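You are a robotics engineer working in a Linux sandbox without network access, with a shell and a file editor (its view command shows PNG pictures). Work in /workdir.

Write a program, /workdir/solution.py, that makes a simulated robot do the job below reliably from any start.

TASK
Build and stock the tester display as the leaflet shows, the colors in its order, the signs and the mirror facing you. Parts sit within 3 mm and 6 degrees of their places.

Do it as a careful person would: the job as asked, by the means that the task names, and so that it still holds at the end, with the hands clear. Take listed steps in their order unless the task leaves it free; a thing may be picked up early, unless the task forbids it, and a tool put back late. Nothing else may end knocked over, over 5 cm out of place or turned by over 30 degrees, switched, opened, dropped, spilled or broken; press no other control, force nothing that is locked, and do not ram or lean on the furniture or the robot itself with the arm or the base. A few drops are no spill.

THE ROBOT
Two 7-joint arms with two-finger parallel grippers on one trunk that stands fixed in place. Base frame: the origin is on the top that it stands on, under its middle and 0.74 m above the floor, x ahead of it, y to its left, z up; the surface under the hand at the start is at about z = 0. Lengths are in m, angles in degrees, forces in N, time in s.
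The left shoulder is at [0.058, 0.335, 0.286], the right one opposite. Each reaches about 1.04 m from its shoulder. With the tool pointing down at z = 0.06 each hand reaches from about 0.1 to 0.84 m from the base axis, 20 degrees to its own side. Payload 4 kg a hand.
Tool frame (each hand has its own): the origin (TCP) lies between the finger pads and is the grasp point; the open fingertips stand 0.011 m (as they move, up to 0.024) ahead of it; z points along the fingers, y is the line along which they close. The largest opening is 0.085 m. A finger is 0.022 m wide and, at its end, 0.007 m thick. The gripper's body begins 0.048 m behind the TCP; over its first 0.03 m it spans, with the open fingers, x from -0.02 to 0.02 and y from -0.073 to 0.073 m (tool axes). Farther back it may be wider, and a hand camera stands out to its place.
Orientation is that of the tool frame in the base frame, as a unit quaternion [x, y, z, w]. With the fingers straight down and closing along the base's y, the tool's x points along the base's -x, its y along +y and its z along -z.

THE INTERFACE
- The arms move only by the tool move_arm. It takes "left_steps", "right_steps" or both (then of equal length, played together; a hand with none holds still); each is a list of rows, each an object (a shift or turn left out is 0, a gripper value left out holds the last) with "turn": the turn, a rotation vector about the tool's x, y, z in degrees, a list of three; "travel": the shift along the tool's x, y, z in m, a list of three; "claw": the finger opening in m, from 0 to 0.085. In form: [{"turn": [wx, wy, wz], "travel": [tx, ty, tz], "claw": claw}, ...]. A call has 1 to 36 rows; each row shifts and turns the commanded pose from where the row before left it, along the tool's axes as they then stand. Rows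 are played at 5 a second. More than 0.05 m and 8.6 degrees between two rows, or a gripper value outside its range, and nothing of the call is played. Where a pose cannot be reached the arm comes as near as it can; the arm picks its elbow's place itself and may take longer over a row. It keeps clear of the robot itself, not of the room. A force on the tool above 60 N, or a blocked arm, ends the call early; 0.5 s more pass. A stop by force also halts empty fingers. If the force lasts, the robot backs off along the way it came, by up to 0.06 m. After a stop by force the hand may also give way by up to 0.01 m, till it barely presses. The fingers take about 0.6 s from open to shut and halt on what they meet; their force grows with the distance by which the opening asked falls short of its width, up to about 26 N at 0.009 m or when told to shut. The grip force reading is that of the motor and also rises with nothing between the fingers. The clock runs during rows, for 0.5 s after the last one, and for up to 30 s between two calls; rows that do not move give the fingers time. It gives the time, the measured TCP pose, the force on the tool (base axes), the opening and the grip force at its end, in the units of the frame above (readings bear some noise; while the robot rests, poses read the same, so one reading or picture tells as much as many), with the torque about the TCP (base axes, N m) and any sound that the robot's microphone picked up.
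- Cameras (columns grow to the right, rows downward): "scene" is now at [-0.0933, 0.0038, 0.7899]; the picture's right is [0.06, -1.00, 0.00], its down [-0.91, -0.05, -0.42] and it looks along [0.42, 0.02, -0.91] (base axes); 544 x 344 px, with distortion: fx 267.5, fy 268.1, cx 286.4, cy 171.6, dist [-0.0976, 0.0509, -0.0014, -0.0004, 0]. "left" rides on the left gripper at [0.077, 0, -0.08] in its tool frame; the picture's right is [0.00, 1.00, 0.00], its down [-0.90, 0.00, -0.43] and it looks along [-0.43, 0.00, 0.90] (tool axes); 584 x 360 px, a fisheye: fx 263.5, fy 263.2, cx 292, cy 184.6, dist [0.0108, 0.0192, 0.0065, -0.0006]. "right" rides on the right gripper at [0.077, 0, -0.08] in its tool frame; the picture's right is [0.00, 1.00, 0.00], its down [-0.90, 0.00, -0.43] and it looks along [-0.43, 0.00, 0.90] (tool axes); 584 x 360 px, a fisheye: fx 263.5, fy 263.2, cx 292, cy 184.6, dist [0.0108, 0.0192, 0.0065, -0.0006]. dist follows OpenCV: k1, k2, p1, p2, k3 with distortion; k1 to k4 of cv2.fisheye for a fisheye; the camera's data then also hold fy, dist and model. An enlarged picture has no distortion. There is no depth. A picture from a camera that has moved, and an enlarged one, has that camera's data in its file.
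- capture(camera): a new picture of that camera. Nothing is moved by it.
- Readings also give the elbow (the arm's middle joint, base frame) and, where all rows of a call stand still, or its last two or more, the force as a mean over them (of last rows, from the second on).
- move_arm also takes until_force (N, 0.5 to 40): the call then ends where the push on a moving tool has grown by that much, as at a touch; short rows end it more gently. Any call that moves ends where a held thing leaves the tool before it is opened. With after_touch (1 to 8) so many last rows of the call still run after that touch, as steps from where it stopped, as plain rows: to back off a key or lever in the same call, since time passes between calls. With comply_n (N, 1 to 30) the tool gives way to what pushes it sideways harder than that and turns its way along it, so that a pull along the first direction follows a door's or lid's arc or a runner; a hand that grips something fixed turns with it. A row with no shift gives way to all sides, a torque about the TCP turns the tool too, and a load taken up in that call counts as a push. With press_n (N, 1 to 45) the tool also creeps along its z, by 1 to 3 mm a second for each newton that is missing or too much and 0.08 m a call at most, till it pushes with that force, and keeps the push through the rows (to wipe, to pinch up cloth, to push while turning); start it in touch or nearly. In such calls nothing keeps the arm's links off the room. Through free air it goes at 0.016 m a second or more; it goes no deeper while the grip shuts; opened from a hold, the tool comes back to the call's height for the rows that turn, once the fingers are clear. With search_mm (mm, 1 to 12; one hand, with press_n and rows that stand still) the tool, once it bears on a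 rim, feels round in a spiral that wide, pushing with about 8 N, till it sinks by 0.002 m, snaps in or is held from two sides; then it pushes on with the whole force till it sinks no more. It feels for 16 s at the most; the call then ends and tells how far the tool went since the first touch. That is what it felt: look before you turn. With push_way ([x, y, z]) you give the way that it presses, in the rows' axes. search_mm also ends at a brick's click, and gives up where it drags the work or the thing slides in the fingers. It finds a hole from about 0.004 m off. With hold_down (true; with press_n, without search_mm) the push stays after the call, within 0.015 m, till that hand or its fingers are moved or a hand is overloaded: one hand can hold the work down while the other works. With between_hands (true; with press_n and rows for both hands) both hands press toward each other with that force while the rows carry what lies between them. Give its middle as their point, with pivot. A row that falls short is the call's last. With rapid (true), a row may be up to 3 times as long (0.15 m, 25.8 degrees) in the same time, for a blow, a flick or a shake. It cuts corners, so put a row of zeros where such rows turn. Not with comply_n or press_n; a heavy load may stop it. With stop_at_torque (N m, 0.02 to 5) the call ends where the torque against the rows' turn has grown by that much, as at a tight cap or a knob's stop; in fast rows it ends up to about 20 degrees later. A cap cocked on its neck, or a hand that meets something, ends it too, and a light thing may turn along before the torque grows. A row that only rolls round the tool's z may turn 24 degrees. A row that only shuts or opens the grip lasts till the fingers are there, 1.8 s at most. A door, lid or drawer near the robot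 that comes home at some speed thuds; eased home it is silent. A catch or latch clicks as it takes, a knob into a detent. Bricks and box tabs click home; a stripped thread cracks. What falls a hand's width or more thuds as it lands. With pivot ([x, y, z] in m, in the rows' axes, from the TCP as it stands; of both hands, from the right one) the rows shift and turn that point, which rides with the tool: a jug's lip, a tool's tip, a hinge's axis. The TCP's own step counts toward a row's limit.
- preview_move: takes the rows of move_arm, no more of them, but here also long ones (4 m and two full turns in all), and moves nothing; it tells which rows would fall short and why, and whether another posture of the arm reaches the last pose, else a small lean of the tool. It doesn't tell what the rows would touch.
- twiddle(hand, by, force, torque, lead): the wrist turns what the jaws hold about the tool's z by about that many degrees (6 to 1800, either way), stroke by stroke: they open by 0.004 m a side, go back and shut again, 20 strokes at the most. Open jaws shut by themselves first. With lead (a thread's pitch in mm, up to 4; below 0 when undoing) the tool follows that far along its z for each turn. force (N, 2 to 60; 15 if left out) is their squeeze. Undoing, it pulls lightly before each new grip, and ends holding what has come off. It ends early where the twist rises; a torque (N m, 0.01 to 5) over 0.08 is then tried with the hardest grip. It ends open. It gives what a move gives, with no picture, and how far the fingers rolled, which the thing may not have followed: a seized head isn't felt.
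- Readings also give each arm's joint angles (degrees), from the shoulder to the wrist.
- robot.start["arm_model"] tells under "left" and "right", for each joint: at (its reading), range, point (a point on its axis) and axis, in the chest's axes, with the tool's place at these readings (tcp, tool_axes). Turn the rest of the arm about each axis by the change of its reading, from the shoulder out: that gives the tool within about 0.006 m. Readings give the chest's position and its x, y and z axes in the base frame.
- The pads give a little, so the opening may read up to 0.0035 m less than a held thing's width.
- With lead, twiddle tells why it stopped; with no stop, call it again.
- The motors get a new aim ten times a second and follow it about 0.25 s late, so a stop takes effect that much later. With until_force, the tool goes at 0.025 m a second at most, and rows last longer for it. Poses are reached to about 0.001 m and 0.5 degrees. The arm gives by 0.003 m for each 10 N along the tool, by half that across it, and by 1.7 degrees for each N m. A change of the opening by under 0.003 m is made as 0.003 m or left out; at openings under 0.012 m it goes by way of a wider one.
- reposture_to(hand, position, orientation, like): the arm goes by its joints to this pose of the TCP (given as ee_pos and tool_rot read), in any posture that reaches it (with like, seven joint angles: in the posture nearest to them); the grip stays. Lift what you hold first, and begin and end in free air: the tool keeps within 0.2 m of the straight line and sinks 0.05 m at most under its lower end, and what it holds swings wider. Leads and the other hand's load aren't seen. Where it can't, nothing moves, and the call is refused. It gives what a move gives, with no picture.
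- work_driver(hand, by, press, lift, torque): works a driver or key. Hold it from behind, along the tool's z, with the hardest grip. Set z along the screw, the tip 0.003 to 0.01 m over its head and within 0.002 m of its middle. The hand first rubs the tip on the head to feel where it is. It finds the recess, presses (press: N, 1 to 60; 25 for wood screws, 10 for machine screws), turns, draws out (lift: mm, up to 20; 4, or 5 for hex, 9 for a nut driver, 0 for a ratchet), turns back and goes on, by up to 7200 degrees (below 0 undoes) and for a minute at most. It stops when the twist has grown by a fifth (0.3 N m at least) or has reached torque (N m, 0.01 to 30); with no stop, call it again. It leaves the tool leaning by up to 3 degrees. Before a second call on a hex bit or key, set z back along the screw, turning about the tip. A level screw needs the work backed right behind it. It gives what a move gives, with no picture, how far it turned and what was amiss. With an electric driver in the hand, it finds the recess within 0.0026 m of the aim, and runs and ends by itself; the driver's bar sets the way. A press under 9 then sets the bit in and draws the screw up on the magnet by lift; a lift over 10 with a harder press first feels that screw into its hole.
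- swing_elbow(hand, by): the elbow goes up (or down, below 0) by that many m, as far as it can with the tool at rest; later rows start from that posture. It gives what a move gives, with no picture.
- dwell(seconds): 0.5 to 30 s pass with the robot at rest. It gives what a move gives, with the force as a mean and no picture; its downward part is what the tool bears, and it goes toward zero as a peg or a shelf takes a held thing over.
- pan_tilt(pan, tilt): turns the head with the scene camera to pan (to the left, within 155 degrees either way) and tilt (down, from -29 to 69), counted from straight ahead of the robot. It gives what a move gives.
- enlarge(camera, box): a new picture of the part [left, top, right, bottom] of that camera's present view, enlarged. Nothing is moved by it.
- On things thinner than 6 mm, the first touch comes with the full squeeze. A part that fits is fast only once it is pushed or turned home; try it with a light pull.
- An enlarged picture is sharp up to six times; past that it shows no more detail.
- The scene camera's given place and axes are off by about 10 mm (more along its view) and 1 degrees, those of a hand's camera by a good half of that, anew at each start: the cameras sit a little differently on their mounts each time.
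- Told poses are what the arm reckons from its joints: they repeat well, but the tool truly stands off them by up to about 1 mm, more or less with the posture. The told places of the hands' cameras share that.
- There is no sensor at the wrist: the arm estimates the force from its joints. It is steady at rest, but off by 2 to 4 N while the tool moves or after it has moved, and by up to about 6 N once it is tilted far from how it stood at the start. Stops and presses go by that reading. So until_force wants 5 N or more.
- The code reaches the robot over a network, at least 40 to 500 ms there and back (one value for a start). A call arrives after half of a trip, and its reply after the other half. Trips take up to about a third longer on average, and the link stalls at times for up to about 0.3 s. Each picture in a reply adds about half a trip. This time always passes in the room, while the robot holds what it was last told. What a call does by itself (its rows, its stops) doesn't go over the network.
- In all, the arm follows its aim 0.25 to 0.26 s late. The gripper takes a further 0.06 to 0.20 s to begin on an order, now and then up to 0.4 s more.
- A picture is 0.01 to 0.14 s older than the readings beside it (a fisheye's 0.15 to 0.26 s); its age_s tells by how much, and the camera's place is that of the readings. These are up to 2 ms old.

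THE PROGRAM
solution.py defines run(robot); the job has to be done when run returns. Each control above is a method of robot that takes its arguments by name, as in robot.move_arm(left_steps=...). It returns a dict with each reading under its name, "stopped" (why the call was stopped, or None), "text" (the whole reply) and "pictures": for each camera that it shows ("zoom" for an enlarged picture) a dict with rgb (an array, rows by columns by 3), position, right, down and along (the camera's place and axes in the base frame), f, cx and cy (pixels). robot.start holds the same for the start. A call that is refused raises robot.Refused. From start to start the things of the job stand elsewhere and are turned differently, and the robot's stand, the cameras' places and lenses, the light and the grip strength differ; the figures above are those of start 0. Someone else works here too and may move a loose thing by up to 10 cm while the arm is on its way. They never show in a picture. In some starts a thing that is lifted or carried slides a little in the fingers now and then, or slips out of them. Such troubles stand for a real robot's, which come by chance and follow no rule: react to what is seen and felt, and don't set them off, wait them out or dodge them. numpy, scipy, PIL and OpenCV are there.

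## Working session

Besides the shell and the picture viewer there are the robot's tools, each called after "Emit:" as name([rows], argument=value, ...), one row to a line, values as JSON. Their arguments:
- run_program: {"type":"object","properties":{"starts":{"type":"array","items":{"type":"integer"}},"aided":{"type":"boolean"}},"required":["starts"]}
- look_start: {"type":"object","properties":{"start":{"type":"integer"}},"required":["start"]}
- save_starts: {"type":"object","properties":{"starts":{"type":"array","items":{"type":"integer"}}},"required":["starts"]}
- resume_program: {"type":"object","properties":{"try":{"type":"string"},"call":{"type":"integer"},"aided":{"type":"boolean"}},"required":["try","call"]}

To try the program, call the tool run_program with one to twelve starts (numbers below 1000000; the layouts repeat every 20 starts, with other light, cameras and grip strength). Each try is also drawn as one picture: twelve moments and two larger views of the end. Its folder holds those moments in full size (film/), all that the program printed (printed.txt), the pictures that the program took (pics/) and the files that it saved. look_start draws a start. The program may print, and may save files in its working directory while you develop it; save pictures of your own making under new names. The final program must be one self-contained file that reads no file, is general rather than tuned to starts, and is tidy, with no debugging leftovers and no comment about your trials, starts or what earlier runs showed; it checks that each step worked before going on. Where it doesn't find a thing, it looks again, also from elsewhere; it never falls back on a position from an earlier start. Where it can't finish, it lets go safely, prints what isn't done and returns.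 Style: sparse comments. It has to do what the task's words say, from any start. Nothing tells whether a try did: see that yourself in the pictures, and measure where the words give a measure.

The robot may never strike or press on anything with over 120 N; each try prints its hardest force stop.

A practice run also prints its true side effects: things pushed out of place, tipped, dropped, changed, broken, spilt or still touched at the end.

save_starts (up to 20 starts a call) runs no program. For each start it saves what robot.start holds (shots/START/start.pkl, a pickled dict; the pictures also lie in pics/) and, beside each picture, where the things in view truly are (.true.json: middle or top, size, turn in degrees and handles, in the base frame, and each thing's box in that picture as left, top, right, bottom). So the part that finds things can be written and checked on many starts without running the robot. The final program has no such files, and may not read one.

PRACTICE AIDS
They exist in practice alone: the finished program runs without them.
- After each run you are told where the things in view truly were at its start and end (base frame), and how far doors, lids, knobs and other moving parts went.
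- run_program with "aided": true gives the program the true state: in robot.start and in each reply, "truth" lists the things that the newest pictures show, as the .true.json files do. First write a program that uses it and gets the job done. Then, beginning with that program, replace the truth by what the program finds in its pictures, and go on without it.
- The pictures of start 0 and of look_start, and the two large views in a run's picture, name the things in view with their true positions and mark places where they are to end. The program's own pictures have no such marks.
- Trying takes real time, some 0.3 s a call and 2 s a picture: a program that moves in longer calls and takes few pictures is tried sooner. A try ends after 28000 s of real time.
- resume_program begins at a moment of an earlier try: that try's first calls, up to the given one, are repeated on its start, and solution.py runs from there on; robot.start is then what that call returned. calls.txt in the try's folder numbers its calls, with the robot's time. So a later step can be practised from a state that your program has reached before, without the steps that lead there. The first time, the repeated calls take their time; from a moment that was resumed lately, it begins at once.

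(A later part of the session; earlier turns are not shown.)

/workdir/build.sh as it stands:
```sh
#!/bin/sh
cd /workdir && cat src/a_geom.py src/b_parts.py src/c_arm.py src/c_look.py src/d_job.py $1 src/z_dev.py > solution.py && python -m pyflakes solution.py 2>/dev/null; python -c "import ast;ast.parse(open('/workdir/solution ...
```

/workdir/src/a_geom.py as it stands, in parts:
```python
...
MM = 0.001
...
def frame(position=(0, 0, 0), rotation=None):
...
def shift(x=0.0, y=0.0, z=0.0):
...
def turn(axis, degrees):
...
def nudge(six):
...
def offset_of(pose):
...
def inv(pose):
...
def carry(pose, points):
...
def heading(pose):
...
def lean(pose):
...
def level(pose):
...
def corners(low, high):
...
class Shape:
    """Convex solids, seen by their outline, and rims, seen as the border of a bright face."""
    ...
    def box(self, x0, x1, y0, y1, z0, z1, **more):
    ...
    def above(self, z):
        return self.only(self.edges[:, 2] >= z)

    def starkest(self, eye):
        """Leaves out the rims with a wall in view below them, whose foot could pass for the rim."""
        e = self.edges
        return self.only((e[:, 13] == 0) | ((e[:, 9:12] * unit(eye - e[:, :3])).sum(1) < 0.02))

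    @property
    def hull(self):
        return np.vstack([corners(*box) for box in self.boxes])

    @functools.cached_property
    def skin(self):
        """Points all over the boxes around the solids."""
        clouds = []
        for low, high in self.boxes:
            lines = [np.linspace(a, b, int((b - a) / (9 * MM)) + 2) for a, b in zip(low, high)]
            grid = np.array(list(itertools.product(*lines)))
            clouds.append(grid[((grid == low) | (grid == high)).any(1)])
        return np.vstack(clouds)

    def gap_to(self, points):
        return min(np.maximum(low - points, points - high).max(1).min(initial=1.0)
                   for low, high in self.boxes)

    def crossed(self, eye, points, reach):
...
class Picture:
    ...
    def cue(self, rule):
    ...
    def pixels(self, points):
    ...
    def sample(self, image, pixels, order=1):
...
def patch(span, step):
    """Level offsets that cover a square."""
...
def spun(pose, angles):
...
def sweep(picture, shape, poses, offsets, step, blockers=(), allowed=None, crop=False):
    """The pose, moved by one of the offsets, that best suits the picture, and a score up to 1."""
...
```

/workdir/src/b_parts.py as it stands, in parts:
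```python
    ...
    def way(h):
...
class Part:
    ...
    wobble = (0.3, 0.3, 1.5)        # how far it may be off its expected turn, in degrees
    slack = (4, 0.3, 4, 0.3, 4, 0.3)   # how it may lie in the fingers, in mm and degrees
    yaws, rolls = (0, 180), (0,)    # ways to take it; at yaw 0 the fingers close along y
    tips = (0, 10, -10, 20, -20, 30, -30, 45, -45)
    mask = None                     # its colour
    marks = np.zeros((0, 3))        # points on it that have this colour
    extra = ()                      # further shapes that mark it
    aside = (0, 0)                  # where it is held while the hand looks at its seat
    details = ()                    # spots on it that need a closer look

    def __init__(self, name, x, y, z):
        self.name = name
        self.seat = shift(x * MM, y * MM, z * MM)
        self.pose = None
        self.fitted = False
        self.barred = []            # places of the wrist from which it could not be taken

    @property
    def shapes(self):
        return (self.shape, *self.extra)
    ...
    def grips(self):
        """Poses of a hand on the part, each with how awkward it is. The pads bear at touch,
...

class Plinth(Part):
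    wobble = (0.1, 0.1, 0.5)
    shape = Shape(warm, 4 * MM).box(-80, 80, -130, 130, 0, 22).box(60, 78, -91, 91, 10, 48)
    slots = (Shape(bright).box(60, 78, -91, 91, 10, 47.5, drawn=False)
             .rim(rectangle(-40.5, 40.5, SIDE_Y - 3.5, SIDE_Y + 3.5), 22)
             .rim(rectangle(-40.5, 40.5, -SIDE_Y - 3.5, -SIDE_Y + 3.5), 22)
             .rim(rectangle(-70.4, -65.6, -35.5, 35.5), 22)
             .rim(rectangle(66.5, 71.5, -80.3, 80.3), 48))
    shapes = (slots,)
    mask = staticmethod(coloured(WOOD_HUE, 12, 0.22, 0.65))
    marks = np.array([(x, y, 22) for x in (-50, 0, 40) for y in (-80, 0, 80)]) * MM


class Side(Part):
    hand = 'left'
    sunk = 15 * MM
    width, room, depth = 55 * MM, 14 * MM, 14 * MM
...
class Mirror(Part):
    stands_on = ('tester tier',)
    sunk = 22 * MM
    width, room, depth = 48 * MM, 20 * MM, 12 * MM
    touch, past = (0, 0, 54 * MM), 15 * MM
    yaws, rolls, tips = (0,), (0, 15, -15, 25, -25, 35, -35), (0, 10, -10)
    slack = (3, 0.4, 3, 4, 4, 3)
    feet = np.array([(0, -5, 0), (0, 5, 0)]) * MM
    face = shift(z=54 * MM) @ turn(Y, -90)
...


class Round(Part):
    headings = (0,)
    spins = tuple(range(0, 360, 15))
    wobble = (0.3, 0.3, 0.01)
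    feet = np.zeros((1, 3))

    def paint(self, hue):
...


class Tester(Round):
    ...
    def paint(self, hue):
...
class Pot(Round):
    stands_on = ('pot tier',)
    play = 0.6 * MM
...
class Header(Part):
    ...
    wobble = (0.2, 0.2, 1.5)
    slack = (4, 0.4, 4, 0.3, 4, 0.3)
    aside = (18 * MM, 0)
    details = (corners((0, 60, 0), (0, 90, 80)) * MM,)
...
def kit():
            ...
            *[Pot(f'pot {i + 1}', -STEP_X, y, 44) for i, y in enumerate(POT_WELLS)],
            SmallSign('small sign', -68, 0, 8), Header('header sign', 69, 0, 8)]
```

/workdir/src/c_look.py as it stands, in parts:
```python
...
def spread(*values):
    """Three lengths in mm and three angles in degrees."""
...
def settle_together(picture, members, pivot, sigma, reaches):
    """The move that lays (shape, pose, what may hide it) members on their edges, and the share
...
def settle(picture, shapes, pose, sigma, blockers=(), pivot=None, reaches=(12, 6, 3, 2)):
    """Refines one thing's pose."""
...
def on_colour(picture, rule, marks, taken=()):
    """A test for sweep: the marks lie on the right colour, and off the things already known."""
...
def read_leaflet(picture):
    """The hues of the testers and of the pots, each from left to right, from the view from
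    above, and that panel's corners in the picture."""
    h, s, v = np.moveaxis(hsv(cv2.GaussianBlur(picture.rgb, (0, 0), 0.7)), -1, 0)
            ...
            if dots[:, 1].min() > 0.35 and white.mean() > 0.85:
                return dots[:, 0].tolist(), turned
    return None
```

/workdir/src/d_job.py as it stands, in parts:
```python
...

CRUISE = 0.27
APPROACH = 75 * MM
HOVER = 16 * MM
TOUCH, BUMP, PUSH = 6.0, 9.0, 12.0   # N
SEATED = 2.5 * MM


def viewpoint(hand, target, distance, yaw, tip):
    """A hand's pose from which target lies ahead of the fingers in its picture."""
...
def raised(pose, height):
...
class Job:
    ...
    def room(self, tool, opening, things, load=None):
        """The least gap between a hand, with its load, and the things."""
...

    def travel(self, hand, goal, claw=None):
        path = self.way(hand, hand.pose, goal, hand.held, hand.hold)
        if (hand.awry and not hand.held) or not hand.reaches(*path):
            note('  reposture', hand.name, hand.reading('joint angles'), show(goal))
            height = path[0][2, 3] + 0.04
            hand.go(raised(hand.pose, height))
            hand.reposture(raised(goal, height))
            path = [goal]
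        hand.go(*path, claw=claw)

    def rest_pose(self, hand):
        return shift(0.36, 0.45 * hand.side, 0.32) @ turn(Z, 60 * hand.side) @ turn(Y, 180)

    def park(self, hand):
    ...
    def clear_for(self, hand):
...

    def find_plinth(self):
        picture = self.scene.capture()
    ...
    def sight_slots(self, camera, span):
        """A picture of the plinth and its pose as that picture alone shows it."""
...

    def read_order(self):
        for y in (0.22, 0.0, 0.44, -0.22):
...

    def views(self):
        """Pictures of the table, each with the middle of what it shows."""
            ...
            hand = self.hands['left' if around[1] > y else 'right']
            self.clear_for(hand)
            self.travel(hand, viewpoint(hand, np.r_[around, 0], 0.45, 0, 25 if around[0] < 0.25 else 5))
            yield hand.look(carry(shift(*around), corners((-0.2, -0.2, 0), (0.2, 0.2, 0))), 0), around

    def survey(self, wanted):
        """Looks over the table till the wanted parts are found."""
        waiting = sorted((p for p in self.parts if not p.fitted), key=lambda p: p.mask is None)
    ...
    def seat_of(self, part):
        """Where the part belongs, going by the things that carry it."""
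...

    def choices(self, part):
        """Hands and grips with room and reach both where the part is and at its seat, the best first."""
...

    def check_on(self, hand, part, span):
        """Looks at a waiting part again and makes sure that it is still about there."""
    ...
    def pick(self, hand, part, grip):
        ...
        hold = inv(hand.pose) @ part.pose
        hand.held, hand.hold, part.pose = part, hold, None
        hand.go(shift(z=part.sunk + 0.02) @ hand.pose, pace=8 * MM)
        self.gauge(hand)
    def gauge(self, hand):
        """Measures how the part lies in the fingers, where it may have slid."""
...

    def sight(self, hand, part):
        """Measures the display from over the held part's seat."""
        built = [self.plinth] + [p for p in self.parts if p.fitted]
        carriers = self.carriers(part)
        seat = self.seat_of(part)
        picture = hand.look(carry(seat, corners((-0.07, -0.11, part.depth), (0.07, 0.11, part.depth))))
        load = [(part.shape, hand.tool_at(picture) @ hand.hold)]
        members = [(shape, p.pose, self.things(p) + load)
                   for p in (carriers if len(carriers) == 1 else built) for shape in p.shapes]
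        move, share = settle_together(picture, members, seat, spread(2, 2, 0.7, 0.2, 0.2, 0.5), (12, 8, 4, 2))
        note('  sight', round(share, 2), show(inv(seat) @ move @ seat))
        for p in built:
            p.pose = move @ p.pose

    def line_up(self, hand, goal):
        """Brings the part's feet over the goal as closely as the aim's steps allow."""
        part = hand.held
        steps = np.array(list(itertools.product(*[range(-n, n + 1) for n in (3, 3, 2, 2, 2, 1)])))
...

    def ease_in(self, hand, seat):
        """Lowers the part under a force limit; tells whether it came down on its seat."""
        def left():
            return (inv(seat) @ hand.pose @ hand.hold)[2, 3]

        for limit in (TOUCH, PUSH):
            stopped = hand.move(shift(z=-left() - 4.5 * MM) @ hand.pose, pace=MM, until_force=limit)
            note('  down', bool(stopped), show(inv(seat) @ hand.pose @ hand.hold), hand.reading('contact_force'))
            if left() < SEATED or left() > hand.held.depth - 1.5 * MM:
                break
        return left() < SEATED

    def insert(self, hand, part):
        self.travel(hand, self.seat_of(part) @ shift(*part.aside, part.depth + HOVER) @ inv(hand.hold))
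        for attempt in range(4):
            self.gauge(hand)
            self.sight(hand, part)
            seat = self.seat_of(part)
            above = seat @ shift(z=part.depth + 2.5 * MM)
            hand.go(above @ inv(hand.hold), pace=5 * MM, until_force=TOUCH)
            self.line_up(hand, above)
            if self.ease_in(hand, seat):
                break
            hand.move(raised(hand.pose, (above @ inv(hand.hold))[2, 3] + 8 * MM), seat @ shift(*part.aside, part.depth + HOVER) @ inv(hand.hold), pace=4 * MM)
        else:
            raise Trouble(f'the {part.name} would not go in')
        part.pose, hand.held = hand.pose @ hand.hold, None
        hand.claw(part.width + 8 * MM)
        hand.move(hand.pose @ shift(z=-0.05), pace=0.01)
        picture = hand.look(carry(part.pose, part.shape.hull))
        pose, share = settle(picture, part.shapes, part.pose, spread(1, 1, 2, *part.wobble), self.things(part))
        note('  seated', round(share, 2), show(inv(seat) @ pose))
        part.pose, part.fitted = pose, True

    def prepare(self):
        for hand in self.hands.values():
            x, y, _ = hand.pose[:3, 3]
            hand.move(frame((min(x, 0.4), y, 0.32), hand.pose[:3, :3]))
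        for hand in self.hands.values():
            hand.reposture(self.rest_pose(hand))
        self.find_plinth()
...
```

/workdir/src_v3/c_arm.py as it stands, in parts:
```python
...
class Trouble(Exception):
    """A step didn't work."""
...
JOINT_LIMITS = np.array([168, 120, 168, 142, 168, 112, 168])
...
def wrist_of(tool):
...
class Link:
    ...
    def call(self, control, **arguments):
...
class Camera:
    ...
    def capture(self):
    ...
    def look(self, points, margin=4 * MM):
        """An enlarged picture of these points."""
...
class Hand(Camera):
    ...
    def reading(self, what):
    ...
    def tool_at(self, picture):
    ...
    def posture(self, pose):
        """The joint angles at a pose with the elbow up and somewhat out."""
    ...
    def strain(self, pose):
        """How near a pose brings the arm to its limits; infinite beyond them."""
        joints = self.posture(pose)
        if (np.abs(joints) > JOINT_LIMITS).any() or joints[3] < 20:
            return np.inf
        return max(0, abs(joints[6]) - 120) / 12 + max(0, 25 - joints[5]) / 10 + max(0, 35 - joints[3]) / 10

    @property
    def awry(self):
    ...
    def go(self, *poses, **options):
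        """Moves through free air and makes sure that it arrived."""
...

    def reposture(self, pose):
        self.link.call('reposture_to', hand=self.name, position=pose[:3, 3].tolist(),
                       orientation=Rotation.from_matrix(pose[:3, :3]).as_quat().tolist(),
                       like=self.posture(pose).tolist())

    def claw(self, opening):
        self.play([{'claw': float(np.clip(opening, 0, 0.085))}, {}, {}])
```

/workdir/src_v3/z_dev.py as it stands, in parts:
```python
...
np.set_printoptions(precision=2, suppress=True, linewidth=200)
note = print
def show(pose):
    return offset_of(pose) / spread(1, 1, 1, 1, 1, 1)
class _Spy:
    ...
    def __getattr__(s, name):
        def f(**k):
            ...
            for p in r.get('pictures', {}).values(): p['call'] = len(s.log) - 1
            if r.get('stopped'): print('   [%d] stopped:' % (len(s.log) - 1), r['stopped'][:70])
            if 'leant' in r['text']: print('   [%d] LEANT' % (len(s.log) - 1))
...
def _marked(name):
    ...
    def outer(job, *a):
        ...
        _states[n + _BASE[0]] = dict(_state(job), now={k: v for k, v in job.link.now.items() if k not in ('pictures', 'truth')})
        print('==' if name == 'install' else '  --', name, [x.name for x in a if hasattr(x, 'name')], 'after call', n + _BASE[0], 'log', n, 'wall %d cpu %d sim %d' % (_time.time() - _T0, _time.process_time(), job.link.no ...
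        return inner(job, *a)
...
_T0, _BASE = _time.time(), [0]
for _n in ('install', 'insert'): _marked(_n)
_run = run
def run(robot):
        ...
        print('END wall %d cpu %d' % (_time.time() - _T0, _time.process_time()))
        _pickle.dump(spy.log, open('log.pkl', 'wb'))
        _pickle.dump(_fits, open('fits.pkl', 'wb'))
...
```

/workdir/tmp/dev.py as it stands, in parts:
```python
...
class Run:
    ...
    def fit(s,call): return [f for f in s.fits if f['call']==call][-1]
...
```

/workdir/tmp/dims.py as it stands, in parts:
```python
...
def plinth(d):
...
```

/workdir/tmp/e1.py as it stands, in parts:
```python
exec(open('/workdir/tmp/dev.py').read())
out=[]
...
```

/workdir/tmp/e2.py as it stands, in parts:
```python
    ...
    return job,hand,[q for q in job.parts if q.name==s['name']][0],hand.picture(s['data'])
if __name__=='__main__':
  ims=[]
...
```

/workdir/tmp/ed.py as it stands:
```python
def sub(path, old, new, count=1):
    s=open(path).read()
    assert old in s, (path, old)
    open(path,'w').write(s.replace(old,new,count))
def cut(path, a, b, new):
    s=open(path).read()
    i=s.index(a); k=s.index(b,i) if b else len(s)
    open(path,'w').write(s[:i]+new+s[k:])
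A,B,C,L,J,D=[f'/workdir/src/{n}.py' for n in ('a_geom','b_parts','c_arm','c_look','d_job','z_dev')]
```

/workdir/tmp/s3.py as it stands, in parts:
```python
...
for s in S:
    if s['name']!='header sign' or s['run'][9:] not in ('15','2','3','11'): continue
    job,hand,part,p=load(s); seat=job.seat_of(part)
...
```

View /workdir/tmp/a.png

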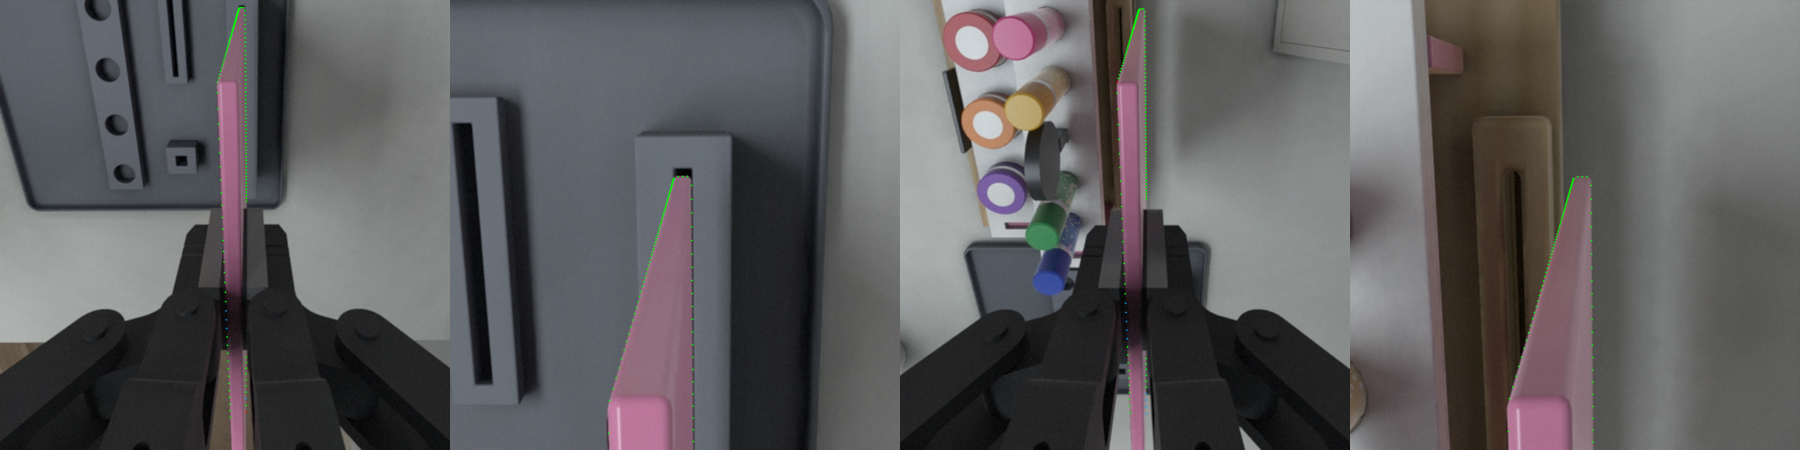

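```bash
cd /workdir && rm -rf src_v4 && cp -r src src_v4 && cat > tmp/p1.py <<'E'
exec(open('/workdir/tmp/ed.py').read())
sub(B,"""    details = ()                    # spots on it that need a closer look
""","""    details = ()                    # spots on it that need a closer look
    guides = ()                     # shapes on its carrier to go by where it hides the others
    stands_free = False             # whether it may be set down without a holder
""")
sub(B,"""        self.pose = None
        self.fitted = False
""","""        self.pose = None
        self.home = None            # where it was taken from
        self.fitted = False
""")
sub(B,"""    @property
    def showing(self):
        \"\"\"The shapes that show""","""    @property
    def middle(self):
        return (self.shape.hull.min(0) + self.shape.hull.max(0)) / 2

    def landmarks(self, eye):
        \"\"\"The shapes to measure it by, from this point in the base frame.\"\"\"
        return self.shapes

    @property
    def showing(self):
        \"\"\"The shapes that show""")
sub(B,"""    shapes = (slots,)
""","""    edge = (Shape(warm, 1.5 * MM).box(-80, 80, -130, 130, 0, 21.6, rounding=1)
            .box(60, 78, -91, 91, 10, 48, drawn=False))
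""")
sub(B,"""for y in (-80, 0, 80)]) * MM

""","""for y in (-80, 0, 80)]) * MM

    def landmarks(self, eye):
        return (self.slots.starkest(carry(inv(self.pose), eye)),)

""")
sub(B,"""    slack = (4, 0.4, 4, 0.3, 4, 0.3)
    aside""","""    slack = (0.3, 0.4, 2, 0.3, 2, 0.3)
    guides = (Plinth.edge,)
    aside""")
sub(B,"""    wobble = (0.3, 0.3, 0.01)
    feet""","""    wobble = (0.3, 0.3, 0.01)
    stands_free = True
    feet""")
sub(B,"""class Plinth(Part):
    wobble = (0.1, 0.1, 0.5)
""","""class Plinth(Part):
""")
sub(C,"""        joints = self.posture(pose)
        if (np.abs(joints) > JOINT_LIMITS).any() or joints[3] < 20:
            return np.inf
""","""        joints = self.posture(pose)
        ahead, out, _ = wrist_of(pose) * (1, self.side, 1)
        past_the_trunk = out < 0 and (out < -0.2 or ahead < 0.13 - 0.25 * out)
        if (np.abs(joints) > JOINT_LIMITS).any() or joints[3] < 20 or past_the_trunk:
            return np.inf
""")
cut(J,"CRUISE = 0.27","def viewpoint",'''CRUISE = 0.27
APPROACH = 75 * MM
HOVER = 16 * MM
TOUCH, BUMP, PUSH = 6.0, 9.0, 12.0   # N
FEELS = np.array([(0, 0), (0, 0), (0, 0), (1, 0), (-1, 0), (0, 1), (0, -1), (0, 0)]) * 0.6 * MM


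''')
cut(J,"    def travel(","    def rest_pose",'''    def travel(self, hand, goal, claw=None):
        path = self.way(hand, hand.pose, goal, hand.held, hand.hold)
        direct = hand.reaches(*path)
        if not direct or (hand.awry and not hand.held):
            note('  reposture', hand.name, hand.reading('joint angles'), show(goal))
            height = path[0][2, 3] + 0.04
            hand.move(raised(hand.pose, height))
            if not hand.reposture(raised(goal, height)) and not direct:
                hand.reposture(raised(self.rest_pose(hand), height))
            path = self.way(hand, hand.pose, goal, hand.held, hand.hold)
        hand.go(*path, claw=claw)

''')
cut(C,"    def reposture(","    def claw",'''    def reposture(self, pose):
        """Goes to a pose by the joints, if the arm finds a way."""
        try:
            self.link.call('reposture_to', hand=self.name, position=pose[:3, 3].tolist(),
                           orientation=Rotation.from_matrix(pose[:3, :3]).as_quat().tolist(),
                           like=self.posture(pose).tolist())
        except Trouble:
            note('  reposture refused')
            return False
        return True

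''')
cut(J,"    def find_plinth(","    def read_order",'''    def sight_slots(self, camera, near, span):
        """A picture of the plinth, its pose as that picture shows it, and the share of edges met."""
        picture = camera.look(carry(near, Plinth.shape.hull), span)
        pose, _ = sweep(picture, Plinth.slots, spun(near, range(-6, 7)), patch(span, 2 * MM), 2 * MM)
        return picture, *settle(picture, [Plinth.slots], pose, spread(10, 10, 10, 2, 2, 2),
                                reaches=(12, 8, 5, 3, 2))

    def find_plinth(self):
        """The bare plinth as the scene camera sees it, or failing that a hand's camera."""
        for camera in (self.scene, self.scene, *self.hands.values()):
            if camera is not self.scene:
                self.clear_for(camera)
                self.travel(camera, viewpoint(camera, np.array([0.3, 0, 0]), 0.5, 0, 10))
            picture = camera.capture()
            near, _ = sweep(picture, Plinth.shape, spun(shift(0.35), range(-45, 46, 3)),
                            patch(0.35, 6 * MM), 6 * MM,
                            allowed=on_colour(picture, Plinth.mask, Plinth.marks))
            picture, pose, share = self.sight_slots(camera, near, 0.03)
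            note('plinth', camera.name, share, show(near), show(pose))
            if share > 0.7:
                return shift(*near[:2, 3]) @ turn(Z, heading(pose))
        raise Trouble('the plinth was not found')

    def plinth_views(self, hand):
        """Pictures of the plinth from several sides, each with the plinth's pose in the camera."""
        span = 0.07
        for yaw, tip in ((0, 15), (0, -15), (80, -15), (40, 15), (80, 5), (0, 0), (-30, 0)):
            view = viewpoint(hand, self.plinth.pose[:3, 3], 0.37, yaw * hand.side, tip)
            if hand.strain(view) == np.inf:
                continue
            try:
                self.travel(hand, view)
            except Trouble:
                continue
            picture, pose, share = self.sight_slots(hand, self.plinth.pose, span)
            note(hand.name, 'view', yaw, tip, share)
            if share > 0.8:
                self.plinth.pose, span = shift(*pose[:2, 3]) @ turn(Z, heading(pose)), 0.025
                yield picture, inv(picture.pose) @ pose

    def calibrate(self, hand):
        """Finds how the hand's camera sits on its mount, and with that the plinth's true place."""
        views = list(itertools.islice(self.plinth_views(hand), 4))
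        if len(views) < 3:
            raise Trouble(f'the {hand.name} camera could not make out the plinth')
        sigma = np.r_[spread(8, 8, 8, 1, 1, 1), spread(30, 30, 0.3, 0.05, 0.05, 5)]
        hull = Plinth.shape.hull

        def posed(picture, x):
            return inv(picture.told @ nudge(x[:6])) @ self.plinth.pose @ nudge(x[6:])

        def misses(x):
            return np.concatenate([(carry(posed(picture, x), hull) - carry(seen, hull)).ravel() / MM
                                   for picture, seen in views] + [x / sigma])

        first = least_squares(misses, np.zeros(12), x_scale=sigma).x
        terms = [(picture, Plinth.slots,
                  lambda x, p=picture, i=12 + 6 * n: nudge(x[i:i + 6]) @ posed(p, first + x[:12]), ())
                 for n, (picture, _) in enumerate(views)]
        arm_error = np.tile(spread(0.25, 0.25, 0.25, 0.03, 0.03, 0.03), len(views))
        x, share = fit(terms, np.r_[sigma, arm_error], (6, 3, 2))
        x = first + x[:12]
        note(hand.name, share, show(nudge(x[:6])), show(level(self.plinth.pose @ nudge(x[6:]))))
        if share < 0.8:
            raise Trouble(f'the views of the {hand.name} camera do not agree')
        hand.correction = nudge(x[:6])
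        self.plinth.pose = level(self.plinth.pose @ nudge(x[6:]))

    def calibrate_scene(self):
        picture, pose, share = self.sight_slots(self.scene, self.plinth.pose, 0.07)
        if share > 0.7:
            self.scene.correction = inv(picture.told) @ self.plinth.pose @ inv(pose) @ picture.pose
        note('scene', share, show(self.scene.correction))

''')
cut(J,"    def read_order","    def views",'''    def leaflet_views(self):
        for y in (0.22, 0.0, 0.44, -0.22):
            region = corners((0.15, y - 0.25, 0), (0.35, y + 0.25, 0.15))
            yield self.scene.look(carry(self.plinth.pose, region), 0)
        for y in (0.2, 0.35, 0.0, -0.2):
            hand = self.hands['left' if y >= 0 else 'right']
            middle = carry(self.plinth.pose, (0.27, y, 0.1))
            self.clear_for(hand)
            self.travel(hand, viewpoint(hand, middle, 0.42, 0, -25))
            yield hand.look(middle + corners((-0.06, -0.2, -0.1), (0.06, 0.2, 0.1)), 0)

    def read_order(self):
        hues = next(filter(None, map(read_leaflet, self.leaflet_views())), None)
        if hues is None:
            raise Trouble('the leaflet could not be read')
        rounds = sorted((p for p in self.parts if isinstance(p, Round)),
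                        key=lambda p: (-p.seat[0, 3], -p.seat[1, 3]))
        for part, hue in zip(rounds, hues):
            part.paint(hue)
        note('hues', np.round(hues))

''')
sub(L,"""from the view from
    above, and that panel's corners in the picture.\"\"\"""","""in the view from above.\"\"\"""")
sub(L,"return dots[:, 0].tolist(), turned","return dots[:, 0].tolist()")
sub(J,"""            self.clear_for(hand)
            self.travel(hand, viewpoint(hand, np.r_[around, 0], 0.45, 0, 25 if around[0] < 0.25 else 5))
""","""            self.clear_for(hand)
            try:
                self.travel(hand, viewpoint(hand, np.r_[around, 0], 0.45, 0, 25 if around[0] < 0.25 else 5))
            except Trouble:
                continue
""")
cut(J,"    def choices(","    def check_on",'''    def choices(self, part, goals):
        """Hands and grips with room and reach both where the part is and at a goal, the best first."""
        def strain(hand, tool):
            if carry(inv(self.plinth.pose), wrist_of(tool))[0] > 0.24:
                return np.inf
            return max(hand.strain(tool), hand.strain(raised(tool, CRUISE)))

        things, queue = self.things(part), []
        poses = [part.pose @ turn(Z, spin) for spin in part.spins]
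        for (awkward, grip), hand in itertools.product(part.grips(), self.hands.values()):
            starts = [(strain(hand, pose @ grip), pose) for pose in poses]
            for goal in goals if any(here < np.inf for here, _ in starts) else ():
                cost = awkward + 4 * (hand.name != part.hand) + strain(hand, goal @ grip)
                gap = self.room(goal @ grip, part.width + 8 * MM, things) if cost < np.inf else 0
                for here, pose in starts if gap > MM else ():
                    twist = abs((heading(pose @ grip) - heading(goal @ grip) + 180) % 360 - 180)
                    total = cost + max(0, 4 - gap / MM) + here + twist / 200
                    if total < np.inf:
                        queue.append((total, len(queue), False, hand, pose, grip, goal))
        heapq.heapify(queue)
        while queue:
            cost, index, checked, hand, pose, grip, goal = heapq.heappop(queue)
            if any(np.linalg.norm(wrist_of(pose @ grip) - point) < 0.04 for point in part.barred):
                continue
            if checked:
                yield hand, pose, grip, goal
                continue
            gap = min(self.room(pose @ grip @ shift(z=-back), part.width + part.room, things)
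                      for back in (0, APPROACH))
            if gap > 2 * MM:
                heapq.heappush(queue, (cost + max(0, 7 - gap / MM), index, True, hand, pose, grip, goal))

    def choose(self, part, goals):
        """Brings a hand over the part, for the best grip that the arm can play through."""
        for hand, pose, grip, goal in itertools.islice(self.choices(part, goals), 6):
            tool, hover = pose @ grip, goal @ shift(z=part.depth + HOVER) @ grip
            near, lifted = tool @ shift(z=-APPROACH), shift(z=part.sunk + 0.02) @ tool
            note('  grip', hand.name, 'yaw', round(heading(tool) % 360 - 180), round(heading(hover) % 360 - 180), 'lean', round(180 - lean(tool)), hand.posture(tool).round(), hand.posture(goal @ grip).round())
            self.clear_for(hand)
            try:
                self.travel(hand, raised(near, CRUISE), claw=min(part.width + part.room, 0.085))
                if hand.awry:
                    hand.reposture(hand.pose)
                if hand.reaches(near, tool, *self.way(hand, lifted, hover, part, inv(grip)), goal @ grip):
                    part.pose = pose
                    return hand, grip, goal
            except Trouble as trouble:
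                note('TROUBLE in choose', trouble)
            part.barred.append(wrist_of(tool))
        raise Trouble(f'the {part.name} is out of reach')

    def bare_spot(self, part):
        """The freest place behind the plinth, where a part can be taken anew."""
        self.clear_for(None)
        spots = [self.plinth.pose @ shift(0.16, y) for y in np.arange(-0.12, 0.13, 0.03)]
        picture = self.scene.look([spot[:3, 3] for spot in spots], 0.06)

        def clutter(spot):
            at = picture.pixels(carry(spot, patch(0.04, 2 * MM)))
            return picture.sample(picture.cue(bright), at).std()
        return min(spots, key=clutter)

''')
sub(J,"""        hand.held, hand.hold, part.pose = part, hold, None
""","""        hand.held, hand.hold, part.home, part.pose = part, hold, part.pose, None
""")
cut(J,"    def sight(self","    def line_up",'''    def sight(self, hand, part):
        """Measures what carries the held part, from over its seat."""
        built = [self.plinth] + [p for p in self.parts if p.fitted]
        carriers, seat = self.carriers(part), self.seat_of(part)
        picture = hand.look(carry(seat, corners((-0.07, -0.11, part.depth), (0.07, 0.11, part.depth))))
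        load = [(part.shape, hand.tool_at(picture) @ hand.hold)]
        members = [(shape, p.pose, self.things(p) + load)
                   for p in (carriers if len(carriers) == 1 else built)
                   for shape in (*p.landmarks(picture.pose[:3, 3]), *part.guides)]
        move, share = max((settle_together(picture, members, seat, spread(2, 2, 0.7, 0.2, 0.2, 0.4), reaches)
                           for reaches in ((10, 6, 3, 2), (30, 18, 10, 6, 3, 2))), key=lambda found: found[1])
        note('  sight', round(share, 2), show(inv(seat) @ move @ seat))
        if share > 0.5:
            for p in built:
                p.pose = move @ p.pose

''')
cut(J,"    def ease_in(","",'''    def ease_in(self, hand, seat):
        """Lowers the part under a force limit; gives its offset from the seat where it stopped."""
        depth = hand.held.depth
        off = offset_of(inv(seat) @ hand.pose @ hand.hold)
        for limit in (TOUCH, PUSH):
            stopped = hand.move(shift(z=-off[2] - depth / 3 - MM) @ hand.pose, pace=MM, until_force=limit)
            off = offset_of(inv(seat) @ hand.pose @ hand.hold)
            note('  down', bool(stopped), show(nudge(off)), hand.reading('contact_force'))
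            if not depth / 5 < off[2] < depth - 1.5 * MM:
                break
        return off

    def let_go(self, hand):
        part = hand.held
        part.pose, hand.held = hand.pose @ hand.hold, None
        hand.claw(part.width + 8 * MM)
        hand.move(hand.pose @ shift(z=-0.05), pace=0.01)

    def set_down(self, hand, place):
        """Stands the held part on a place other than its seat."""
        part = hand.held
        above = place @ shift(z=part.sunk + 8 * MM)
        self.travel(hand, shift(z=HOVER) @ above @ inv(hand.hold))
        self.gauge(hand)
        hand.go(above @ inv(hand.hold), pace=5 * MM, until_force=BUMP)
        self.line_up(hand, above)
        hand.move(shift(z=-part.sunk - 14 * MM) @ hand.pose, pace=MM, until_force=TOUCH)
        note('  set down', show(inv(place) @ hand.pose @ hand.hold))
        self.let_go(hand)

    def insert(self, hand, part):
        def hover():
            return self.seat_of(part) @ shift(*part.aside, part.depth + HOVER) @ inv(hand.hold)

        self.travel(hand, hover())
        drift = np.zeros(2)
        for attempt, feel in enumerate(FEELS):
            self.gauge(hand)
            self.sight(hand, part)
            seat = self.seat_of(part)
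            above = seat @ shift(*(feel - drift), part.depth + 2.5 * MM)
            if not hand.move(above @ inv(hand.hold), pace=5 * MM, until_force=TOUCH):
                self.line_up(hand, above)
                off = self.ease_in(hand, seat)
                if off[2] < part.depth / (5 if attempt < 2 else 2):
                    return self.let_go(hand)
                drift = np.clip(0.6 * (off[:2] - feel + drift), -0.5 * MM, 0.5 * MM)
            hand.move(raised(hand.pose, hover()[2, 3]), hover(), pace=4 * MM)
        raise Trouble(f'the {part.name} would not go in')

    def inspect(self, hand, part):
        """Looks whether a part that was let go sits in its place."""
        seat, others = self.seat_of(part), self.things(part)
        picture = hand.look(carry(seat, part.shape.hull), 6 * MM)
        sigma = spread(1, 1, 1.5, 1, 1, part.wobble[2])
        part.pose, share = max((settle(picture, part.shapes, start, sigma, others, reaches=reaches)
                                for start in (seat, part.pose) for reaches in ((8, 4, 2), (24, 12, 6, 3, 2))),
                               key=lambda found: found[1])
        off = inv(seat) @ part.pose
        note('  seated', round(share, 2), show(off))
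        if share < 0.4 or lean(off) > 5 or np.abs(carry(off, part.middle) - part.middle).max() > 3 * MM:
            raise Trouble(f'the {part.name} does not sit right')
        part.fitted = True

    # ---- the whole job

    def prepare(self):
        for hand in self.hands.values():
            x, y, _ = hand.pose[:3, 3]
            hand.move(frame((min(x, 0.4), y, 0.32), hand.pose[:3, :3]))
        for hand in self.hands.values():
            hand.reposture(self.rest_pose(hand))
        self.clear_for(None)
        self.plinth.pose = self.find_plinth()
        for hand in self.hands.values():
            self.clear_for(hand)
            self.calibrate(hand)
        self.clear_for(None)
        self.calibrate_scene()
        self.read_order()
        self.survey(self.parts)

    def install(self, part):
        if part.stands_free and not any(self.choices(part, [self.seat_of(part)])):
            hand, grip, spot = self.choose(part, spun(self.bare_spot(part), range(0, 360, 30)))
            self.pick(hand, part, grip)
            self.set_down(hand, spot)
        hand, grip, _ = self.choose(part, [self.seat_of(part)])
        self.pick(hand, part, grip)
        self.insert(hand, part)
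        self.inspect(hand, part)

    def free_hands(self):
        """Puts back what is still held."""
        for hand in self.hands.values():
            if hand.held:
                try:
                    self.set_down(hand, hand.held.home)
                except Dropped:
                    hand.held = None
                except Trouble:
                    hand.move(shift(z=-0.1) @ hand.pose, pace=2 * MM, until_force=TOUCH)
                    self.let_go(hand)

    def persist(self, part):
        for attempt in range(4):
            try:
                if attempt or part.pose is None:
                    self.survey([part])
                if part.pose is None:
                    raise Trouble(f'the {part.name} was not found')
                return self.install(part)
            except Dropped as trouble:
                note('DROPPED', trouble)
                for hand in self.hands.values():
                    if hand.held:
                        hand.held = None
                        hand.capture()
                self.scene.capture()
                self.clear_for(None)
                self.scene.capture()
                self.scene.look(carry(self.plinth.pose, Plinth.shape.hull), 0.08)
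            except Trouble as trouble:
                note('TROUBLE', trouble)
                self.free_hands()

    def build(self):
        for part in self.parts:
            if not part.fitted and all(p is self.plinth or p.fitted for p in self.carriers(part)):
                self.persist(part)
        self.clear_for(None)

    def run(self):
        try:
            self.prepare()
            self.build()
        except Trouble as trouble:
            print(f'Stopped: {trouble}.')
        missing = [part.name for part in self.parts if not part.fitted]
        print(f'Not done: {", ".join(missing)}.' if missing else 'The display is complete.')


def run(robot):
    Job(robot).run()
''')
sub(D,"note = print\n","_NOTES = []\ndef note(*a):\n    _NOTES.append(' '.join(map(str, a)))\n")
s=open(D).read()
s=s.replace("print('   [%d]","note('   [%d]").replace("print('==' if name == 'install'","note('==' if name == 'persist'").replace("else '  --', name,","else '  --', name.replace('persist', 'install'),").replace("('install', 'insert')","('persist', 'insert')")
s=s.replace("        _pickle.dump(spy.log","        open('notes.txt', 'w').write('\\n'.join(_NOTES) + '\\n')\n        _pickle.dump(spy.log")
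open(D,'w').write(s)
E
python tmp/p1.py && ./build.sh && cat > tmp/plan.py <<'E'
exec(open('/workdir/tmp/dev.py').read())
import json,time
def setup(s):
    st=pickle.load(open(f'/workdir/shots/{s}/start.pkl','rb'))
    class R: Refused=RuntimeError; start=st
    job=Job(R()); T={}
    for f in glob.glob(f'/workdir/shots/{s}/pics/*.true.json'):
        t=json.load(open(f)); t=t if isinstance(t,list) else t['things']
        for x in t: T[(x['name'],tuple(x['centre']))]=x
    T=list(T.values()); g=lambda n:[t for t in T if n==t['name']]
    tray=g('tester tray')[0]['centre']
    pl=g('display plinth')
    pl=pl[0]['centre'][:2] if pl else (np.array([.238,.288,.338])[np.abs(np.array([.238,.288,.338])-(g('display leaflet')[0]['centre'][0]-.295 if g('display leaflet') else tray[0]-.02)).argmin()],np.array([.01,.06,.11])[np.abs(np.array([.01,.06,.11])-(tray[1]+.29)).argmin()])
    job.plinth.pose=shift(*pl)
    names={'side':'stepped side','pot tier':'pot tier','tester tier':'tester tier','mirror':'round mirror','tester ':'tester','pot ':'scrub pot','small':'small sign','header':'header sign'}
    pools={}
    for p in job.parts:
        if isinstance(p,Round): p.paint(10)
        n=next(v for k,v in names.items() if k in p.name)
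        pool=pools.setdefault(n,g(n))
        if not pool: print('   missing',p.name); continue
        t=pool.pop(0); yaw=t['yaw']+90 if not isinstance(p,Round) else 0
        if isinstance(p,Tier): yaw=t['yaw']-90
        if isinstance(p,Side): yaw=t['yaw']+90
        p.pose=frame(t['centre'])@turn(Z,yaw)@frame(-p.middle)
    return job
if __name__=='__main__':
  for s in map(int,sys.argv[1].split(',')):
    job=setup(s); out=[]; t0=time.time()
    for p in job.parts:
        if p.pose is not None:
            c=next(job.choices(p,[job.seat_of(p)]),None); tag=''
            if c is None and p.stands_free:
                spot=job.plinth.pose@shift(.16,-.06)
                c=next(job.choices(p,spun(spot,range(0,360,30))),None)
                if c: tag='STAGE(%s%d)'%(c[0].name[0],round(180-lean(c[1]@c[2]))); p.pose=c[3]; c=next(job.choices(p,[job.seat_of(p)]),None)
            out.append('%s:%s%s'%(p.name.replace(' ','')[:1]+p.name[-1],tag,'NONE' if c is None else '%s%d'%(c[0].name[0],round(180-lean(c[1]@c[2])))))
        p.pose=job.seat_of(p); p.fitted=True
    print(s,job.plinth.pose[:2,3],' '.join(out),'%.0fs'%(time.time()-t0),flush=True)
E
(python tmp/plan.py 0,1,2,3,4,5,6,7,8,9 > tmp/o1.txt 2>&1 &) ; python tmp/plan.py 10,11,12,13,14,15,16,17,18,19; sleep 5; cat tmp/o1.txt
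```

```text
10 [0.24 0.11] le:l45 re:l0 pr:l0 tr:l10 mr:r0 t4:r0 t3:r0 t2:r10 t1:r0 p1:STAGE(r10)r0 p2:l10 p3:r0 sn:NONE hn:r0 6s
0 [0.34 0.11] le:l0 re:l0 pr:l0 tr:l0 mr:r0 t4:r0 t3:r0 t2:r0 t1:r0 p1:r0 p2:r10 p3:r10 sn:r0 hn:r0 4s
Traceback (most recent call last):
  File "/workdir/tmp/plan.py", line 29, in <module>
    job=setup(s); out=[]; t0=time.time()
  File "/workdir/tmp/plan.py", line 11, in setup
    tray=g('tester tray')[0]['centre']
         ~~~~~~~~~~~~~~~~^^^
IndexError: list index out of rangeTraceback (most recent call last):
  File "/workdir/tmp/plan.py", line 29, in <module>
    job=setup(s); out=[]; t0=time.time()
  File "/workdir/tmp/plan.py", line 11, in setup
    tray=g('tester tray')[0]['centre']
         ~~~~~~~~~~~~~~~~^^^
IndexError: list index out of range
```

```bash
cd /workdir && cat > tmp/p2.py <<'E'
exec(open('/workdir/tmp/ed.py').read())
sub(C,"past_the_trunk = out < 0 and (out < -0.2 or ahead < 0.13 - 0.25 * out)","past_the_trunk = out < -0.25 or (out < 0 and ahead < 0.1)")
P='/workdir/tmp/plan.py'
sub(P,"    T=list(T.values());","""    for f in glob.glob(f'/workdir/runs/015_start{s}/log.pkl'):
        for n,k,r in pickle.load(open(f,'rb'))[:36]:
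            for x in r.get('truth',[]):
                if all(np.linalg.norm(np.subtract(x['centre'],c))>.008 for (nn,c) in T if nn==x['name']): T[(x['name'],tuple(x['centre']))]=x
    T=list(T.values());""")
sub(P,"tray=g('tester tray')[0]['centre']","tray=np.subtract(g('header sign')[0]['centre'],(.095,0,0))")
E
python tmp/p2.py; (python tmp/plan.py 0,1,2,3,4,5,6,7,8,9 > tmp/o1.txt 2>&1 &) ; python tmp/plan.py 10,11,12,13,14,15,16,17,18,19; sleep 5; cat tmp/o1.txt
```

```text
10 [0.24 0.11] le:l45 re:l0 pr:l0 tr:l10 mr:r0 t4:r0 t3:r0 t2:r10 t1:r0 p1:r10 p2:l10 p3:r0 sn:NONE hn:r0 4s
11 [0.29 0.01] le:l0 re:l0 pr:l10 tr:l10 mr:r15 t4:r10 t3:r0 t2:r10 t1:r0 p1:r20 p2:r20 p3:r30 sn:r0 hn:r0 4s
12 [0.29 0.06] le:l0 re:l0 pr:l0 tr:l0 mr:r15 t4:r10 t3:r0 t2:r10 t1:r10 p1:r20 p2:l20 p3:r10 sn:r0 hn:r0 4s
13 [0.24 0.06] le:l30 re:l0 pr:l10 tr:l10 mr:r15 t4:r20 t3:r0 t2:r20 t1:r10 p1:STAGE(r20)r0 p2:l20 p3:r0 sn:r0 hn:r0 6s
14 [0.29 0.06] le:l0 re:l0 pr:l0 tr:l10 mr:r0 t4:r10 t3:r0 t2:r10 t1:r0 p1:r20 p2:r20 p3:NONE sn:r0 hn:r0 11s
15 [0.24 0.01] le:l20 re:l0 pr:l10 tr:l10 mr:r25 t4:r30 t3:r10 t2:r20 t1:r20 p1:l20 p2:STAGE(r30)r0 p3:r20 sn:r0 hn:r0 5s
16 [0.24 0.11] le:l30 re:l0 pr:l10 tr:l10 mr:r0 t4:r10 t3:r0 t2:r20 t1:r0 p1:STAGE(r20)r0 p2:STAGE(l20)r0 p3:l10 sn:r0 hn:r0 7s
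17 [0.34 0.11] le:l0 re:l0 pr:l0 tr:l0 mr:r0 t4:r0 t3:r0 t2:r0 t1:r0 p1:r10 p2:r20 p3:r0 sn:r0 hn:r0 4s
18 [0.29 0.11] le:l20 re:l0 pr:l0 tr:l0 mr:r0 t4:r0 t3:r0 t2:r10 t1:r0 p1:r10 p2:r20 p3:r0 sn:r0 hn:r0 4s
19 [0.29 0.06] le:l20 re:l0 pr:l0 tr:l0 mr:r0 t4:r10 t3:r0 t2:r10 t1:r0 p1:r20 p2:r20 p3:r20 sn:r0 hn:r0 4s
0 [0.34 0.11] le:l0 re:l0 pr:l0 tr:l0 mr:r0 t4:r0 t3:r0 t2:r0 t1:r0 p1:r0 p2:r10 p3:r10 sn:r0 hn:r0 4s
1 [0.34 0.01] le:l0 re:l0 pr:l0 tr:l0 mr:r0 t4:r0 t3:r0 t2:r0 t1:r0 p1:r10 p2:r10 p3:r10 sn:r10 hn:r0 4s
2 [0.34 0.01] le:l0 re:l0 pr:l0 tr:l0 mr:r0 t4:r0 t3:r0 t2:r0 t1:r0 p1:r10 p2:r10 p3:r10 sn:r10 hn:r0 4s
3 [0.34 0.11] le:l0 re:l0 pr:l0 tr:l0 mr:r0 t4:r0 t3:r0 t2:r0 t1:r0 p1:r0 p2:r10 p3:r0 sn:r0 hn:r0 4s
4 [0.29 0.06] le:l10 re:l0 pr:l0 tr:l0 mr:r15 t4:r10 t3:r0 t2:r10 t1:r0 p1:r20 p2:r20 p3:r10 sn:r0 hn:r0 4s
5 [0.29 0.11] le:l20 re:l0 pr:l0 tr:l10 mr:r0 t4:r0 t3:r0 t2:r10 t1:r0 p1:r10 p2:r20 p3:r10 sn:r0 hn:r0 4s
6 [0.34 0.11] le:l0 re:l0 pr:l0 tr:l0 mr:r0 t4:r0 t3:r0 t2:r0 t1:r0 p1:r10 p2:r10 p3:r0 sn:r0 hn:r0 4s
7 [0.34 0.06] le:l0 re:l0 pr:l0 tr:l0 mr:r0 t4:r0 t3:r0 t2:r0 t1:r0 p1:r10 p2:r10 p3:r10 sn:r10 hn:r0 4s
8 [0.29 0.01] le:l10 re:l0 pr:l0 tr:l0 mr:r15 t4:r10 t3:r0 t2:r10 t1:r10 p1:r20 p2:r20 p3:r30 sn:r0 hn:r0 4s
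9 [0.29 0.06] le:l10 re:l0 pr:l10 tr:l10 mr:r15 t4:r10 t3:r0 t2:r10 t1:r0 p1:r20 p2:r20 p3:r0 sn:r10 hn:r0 4s
```

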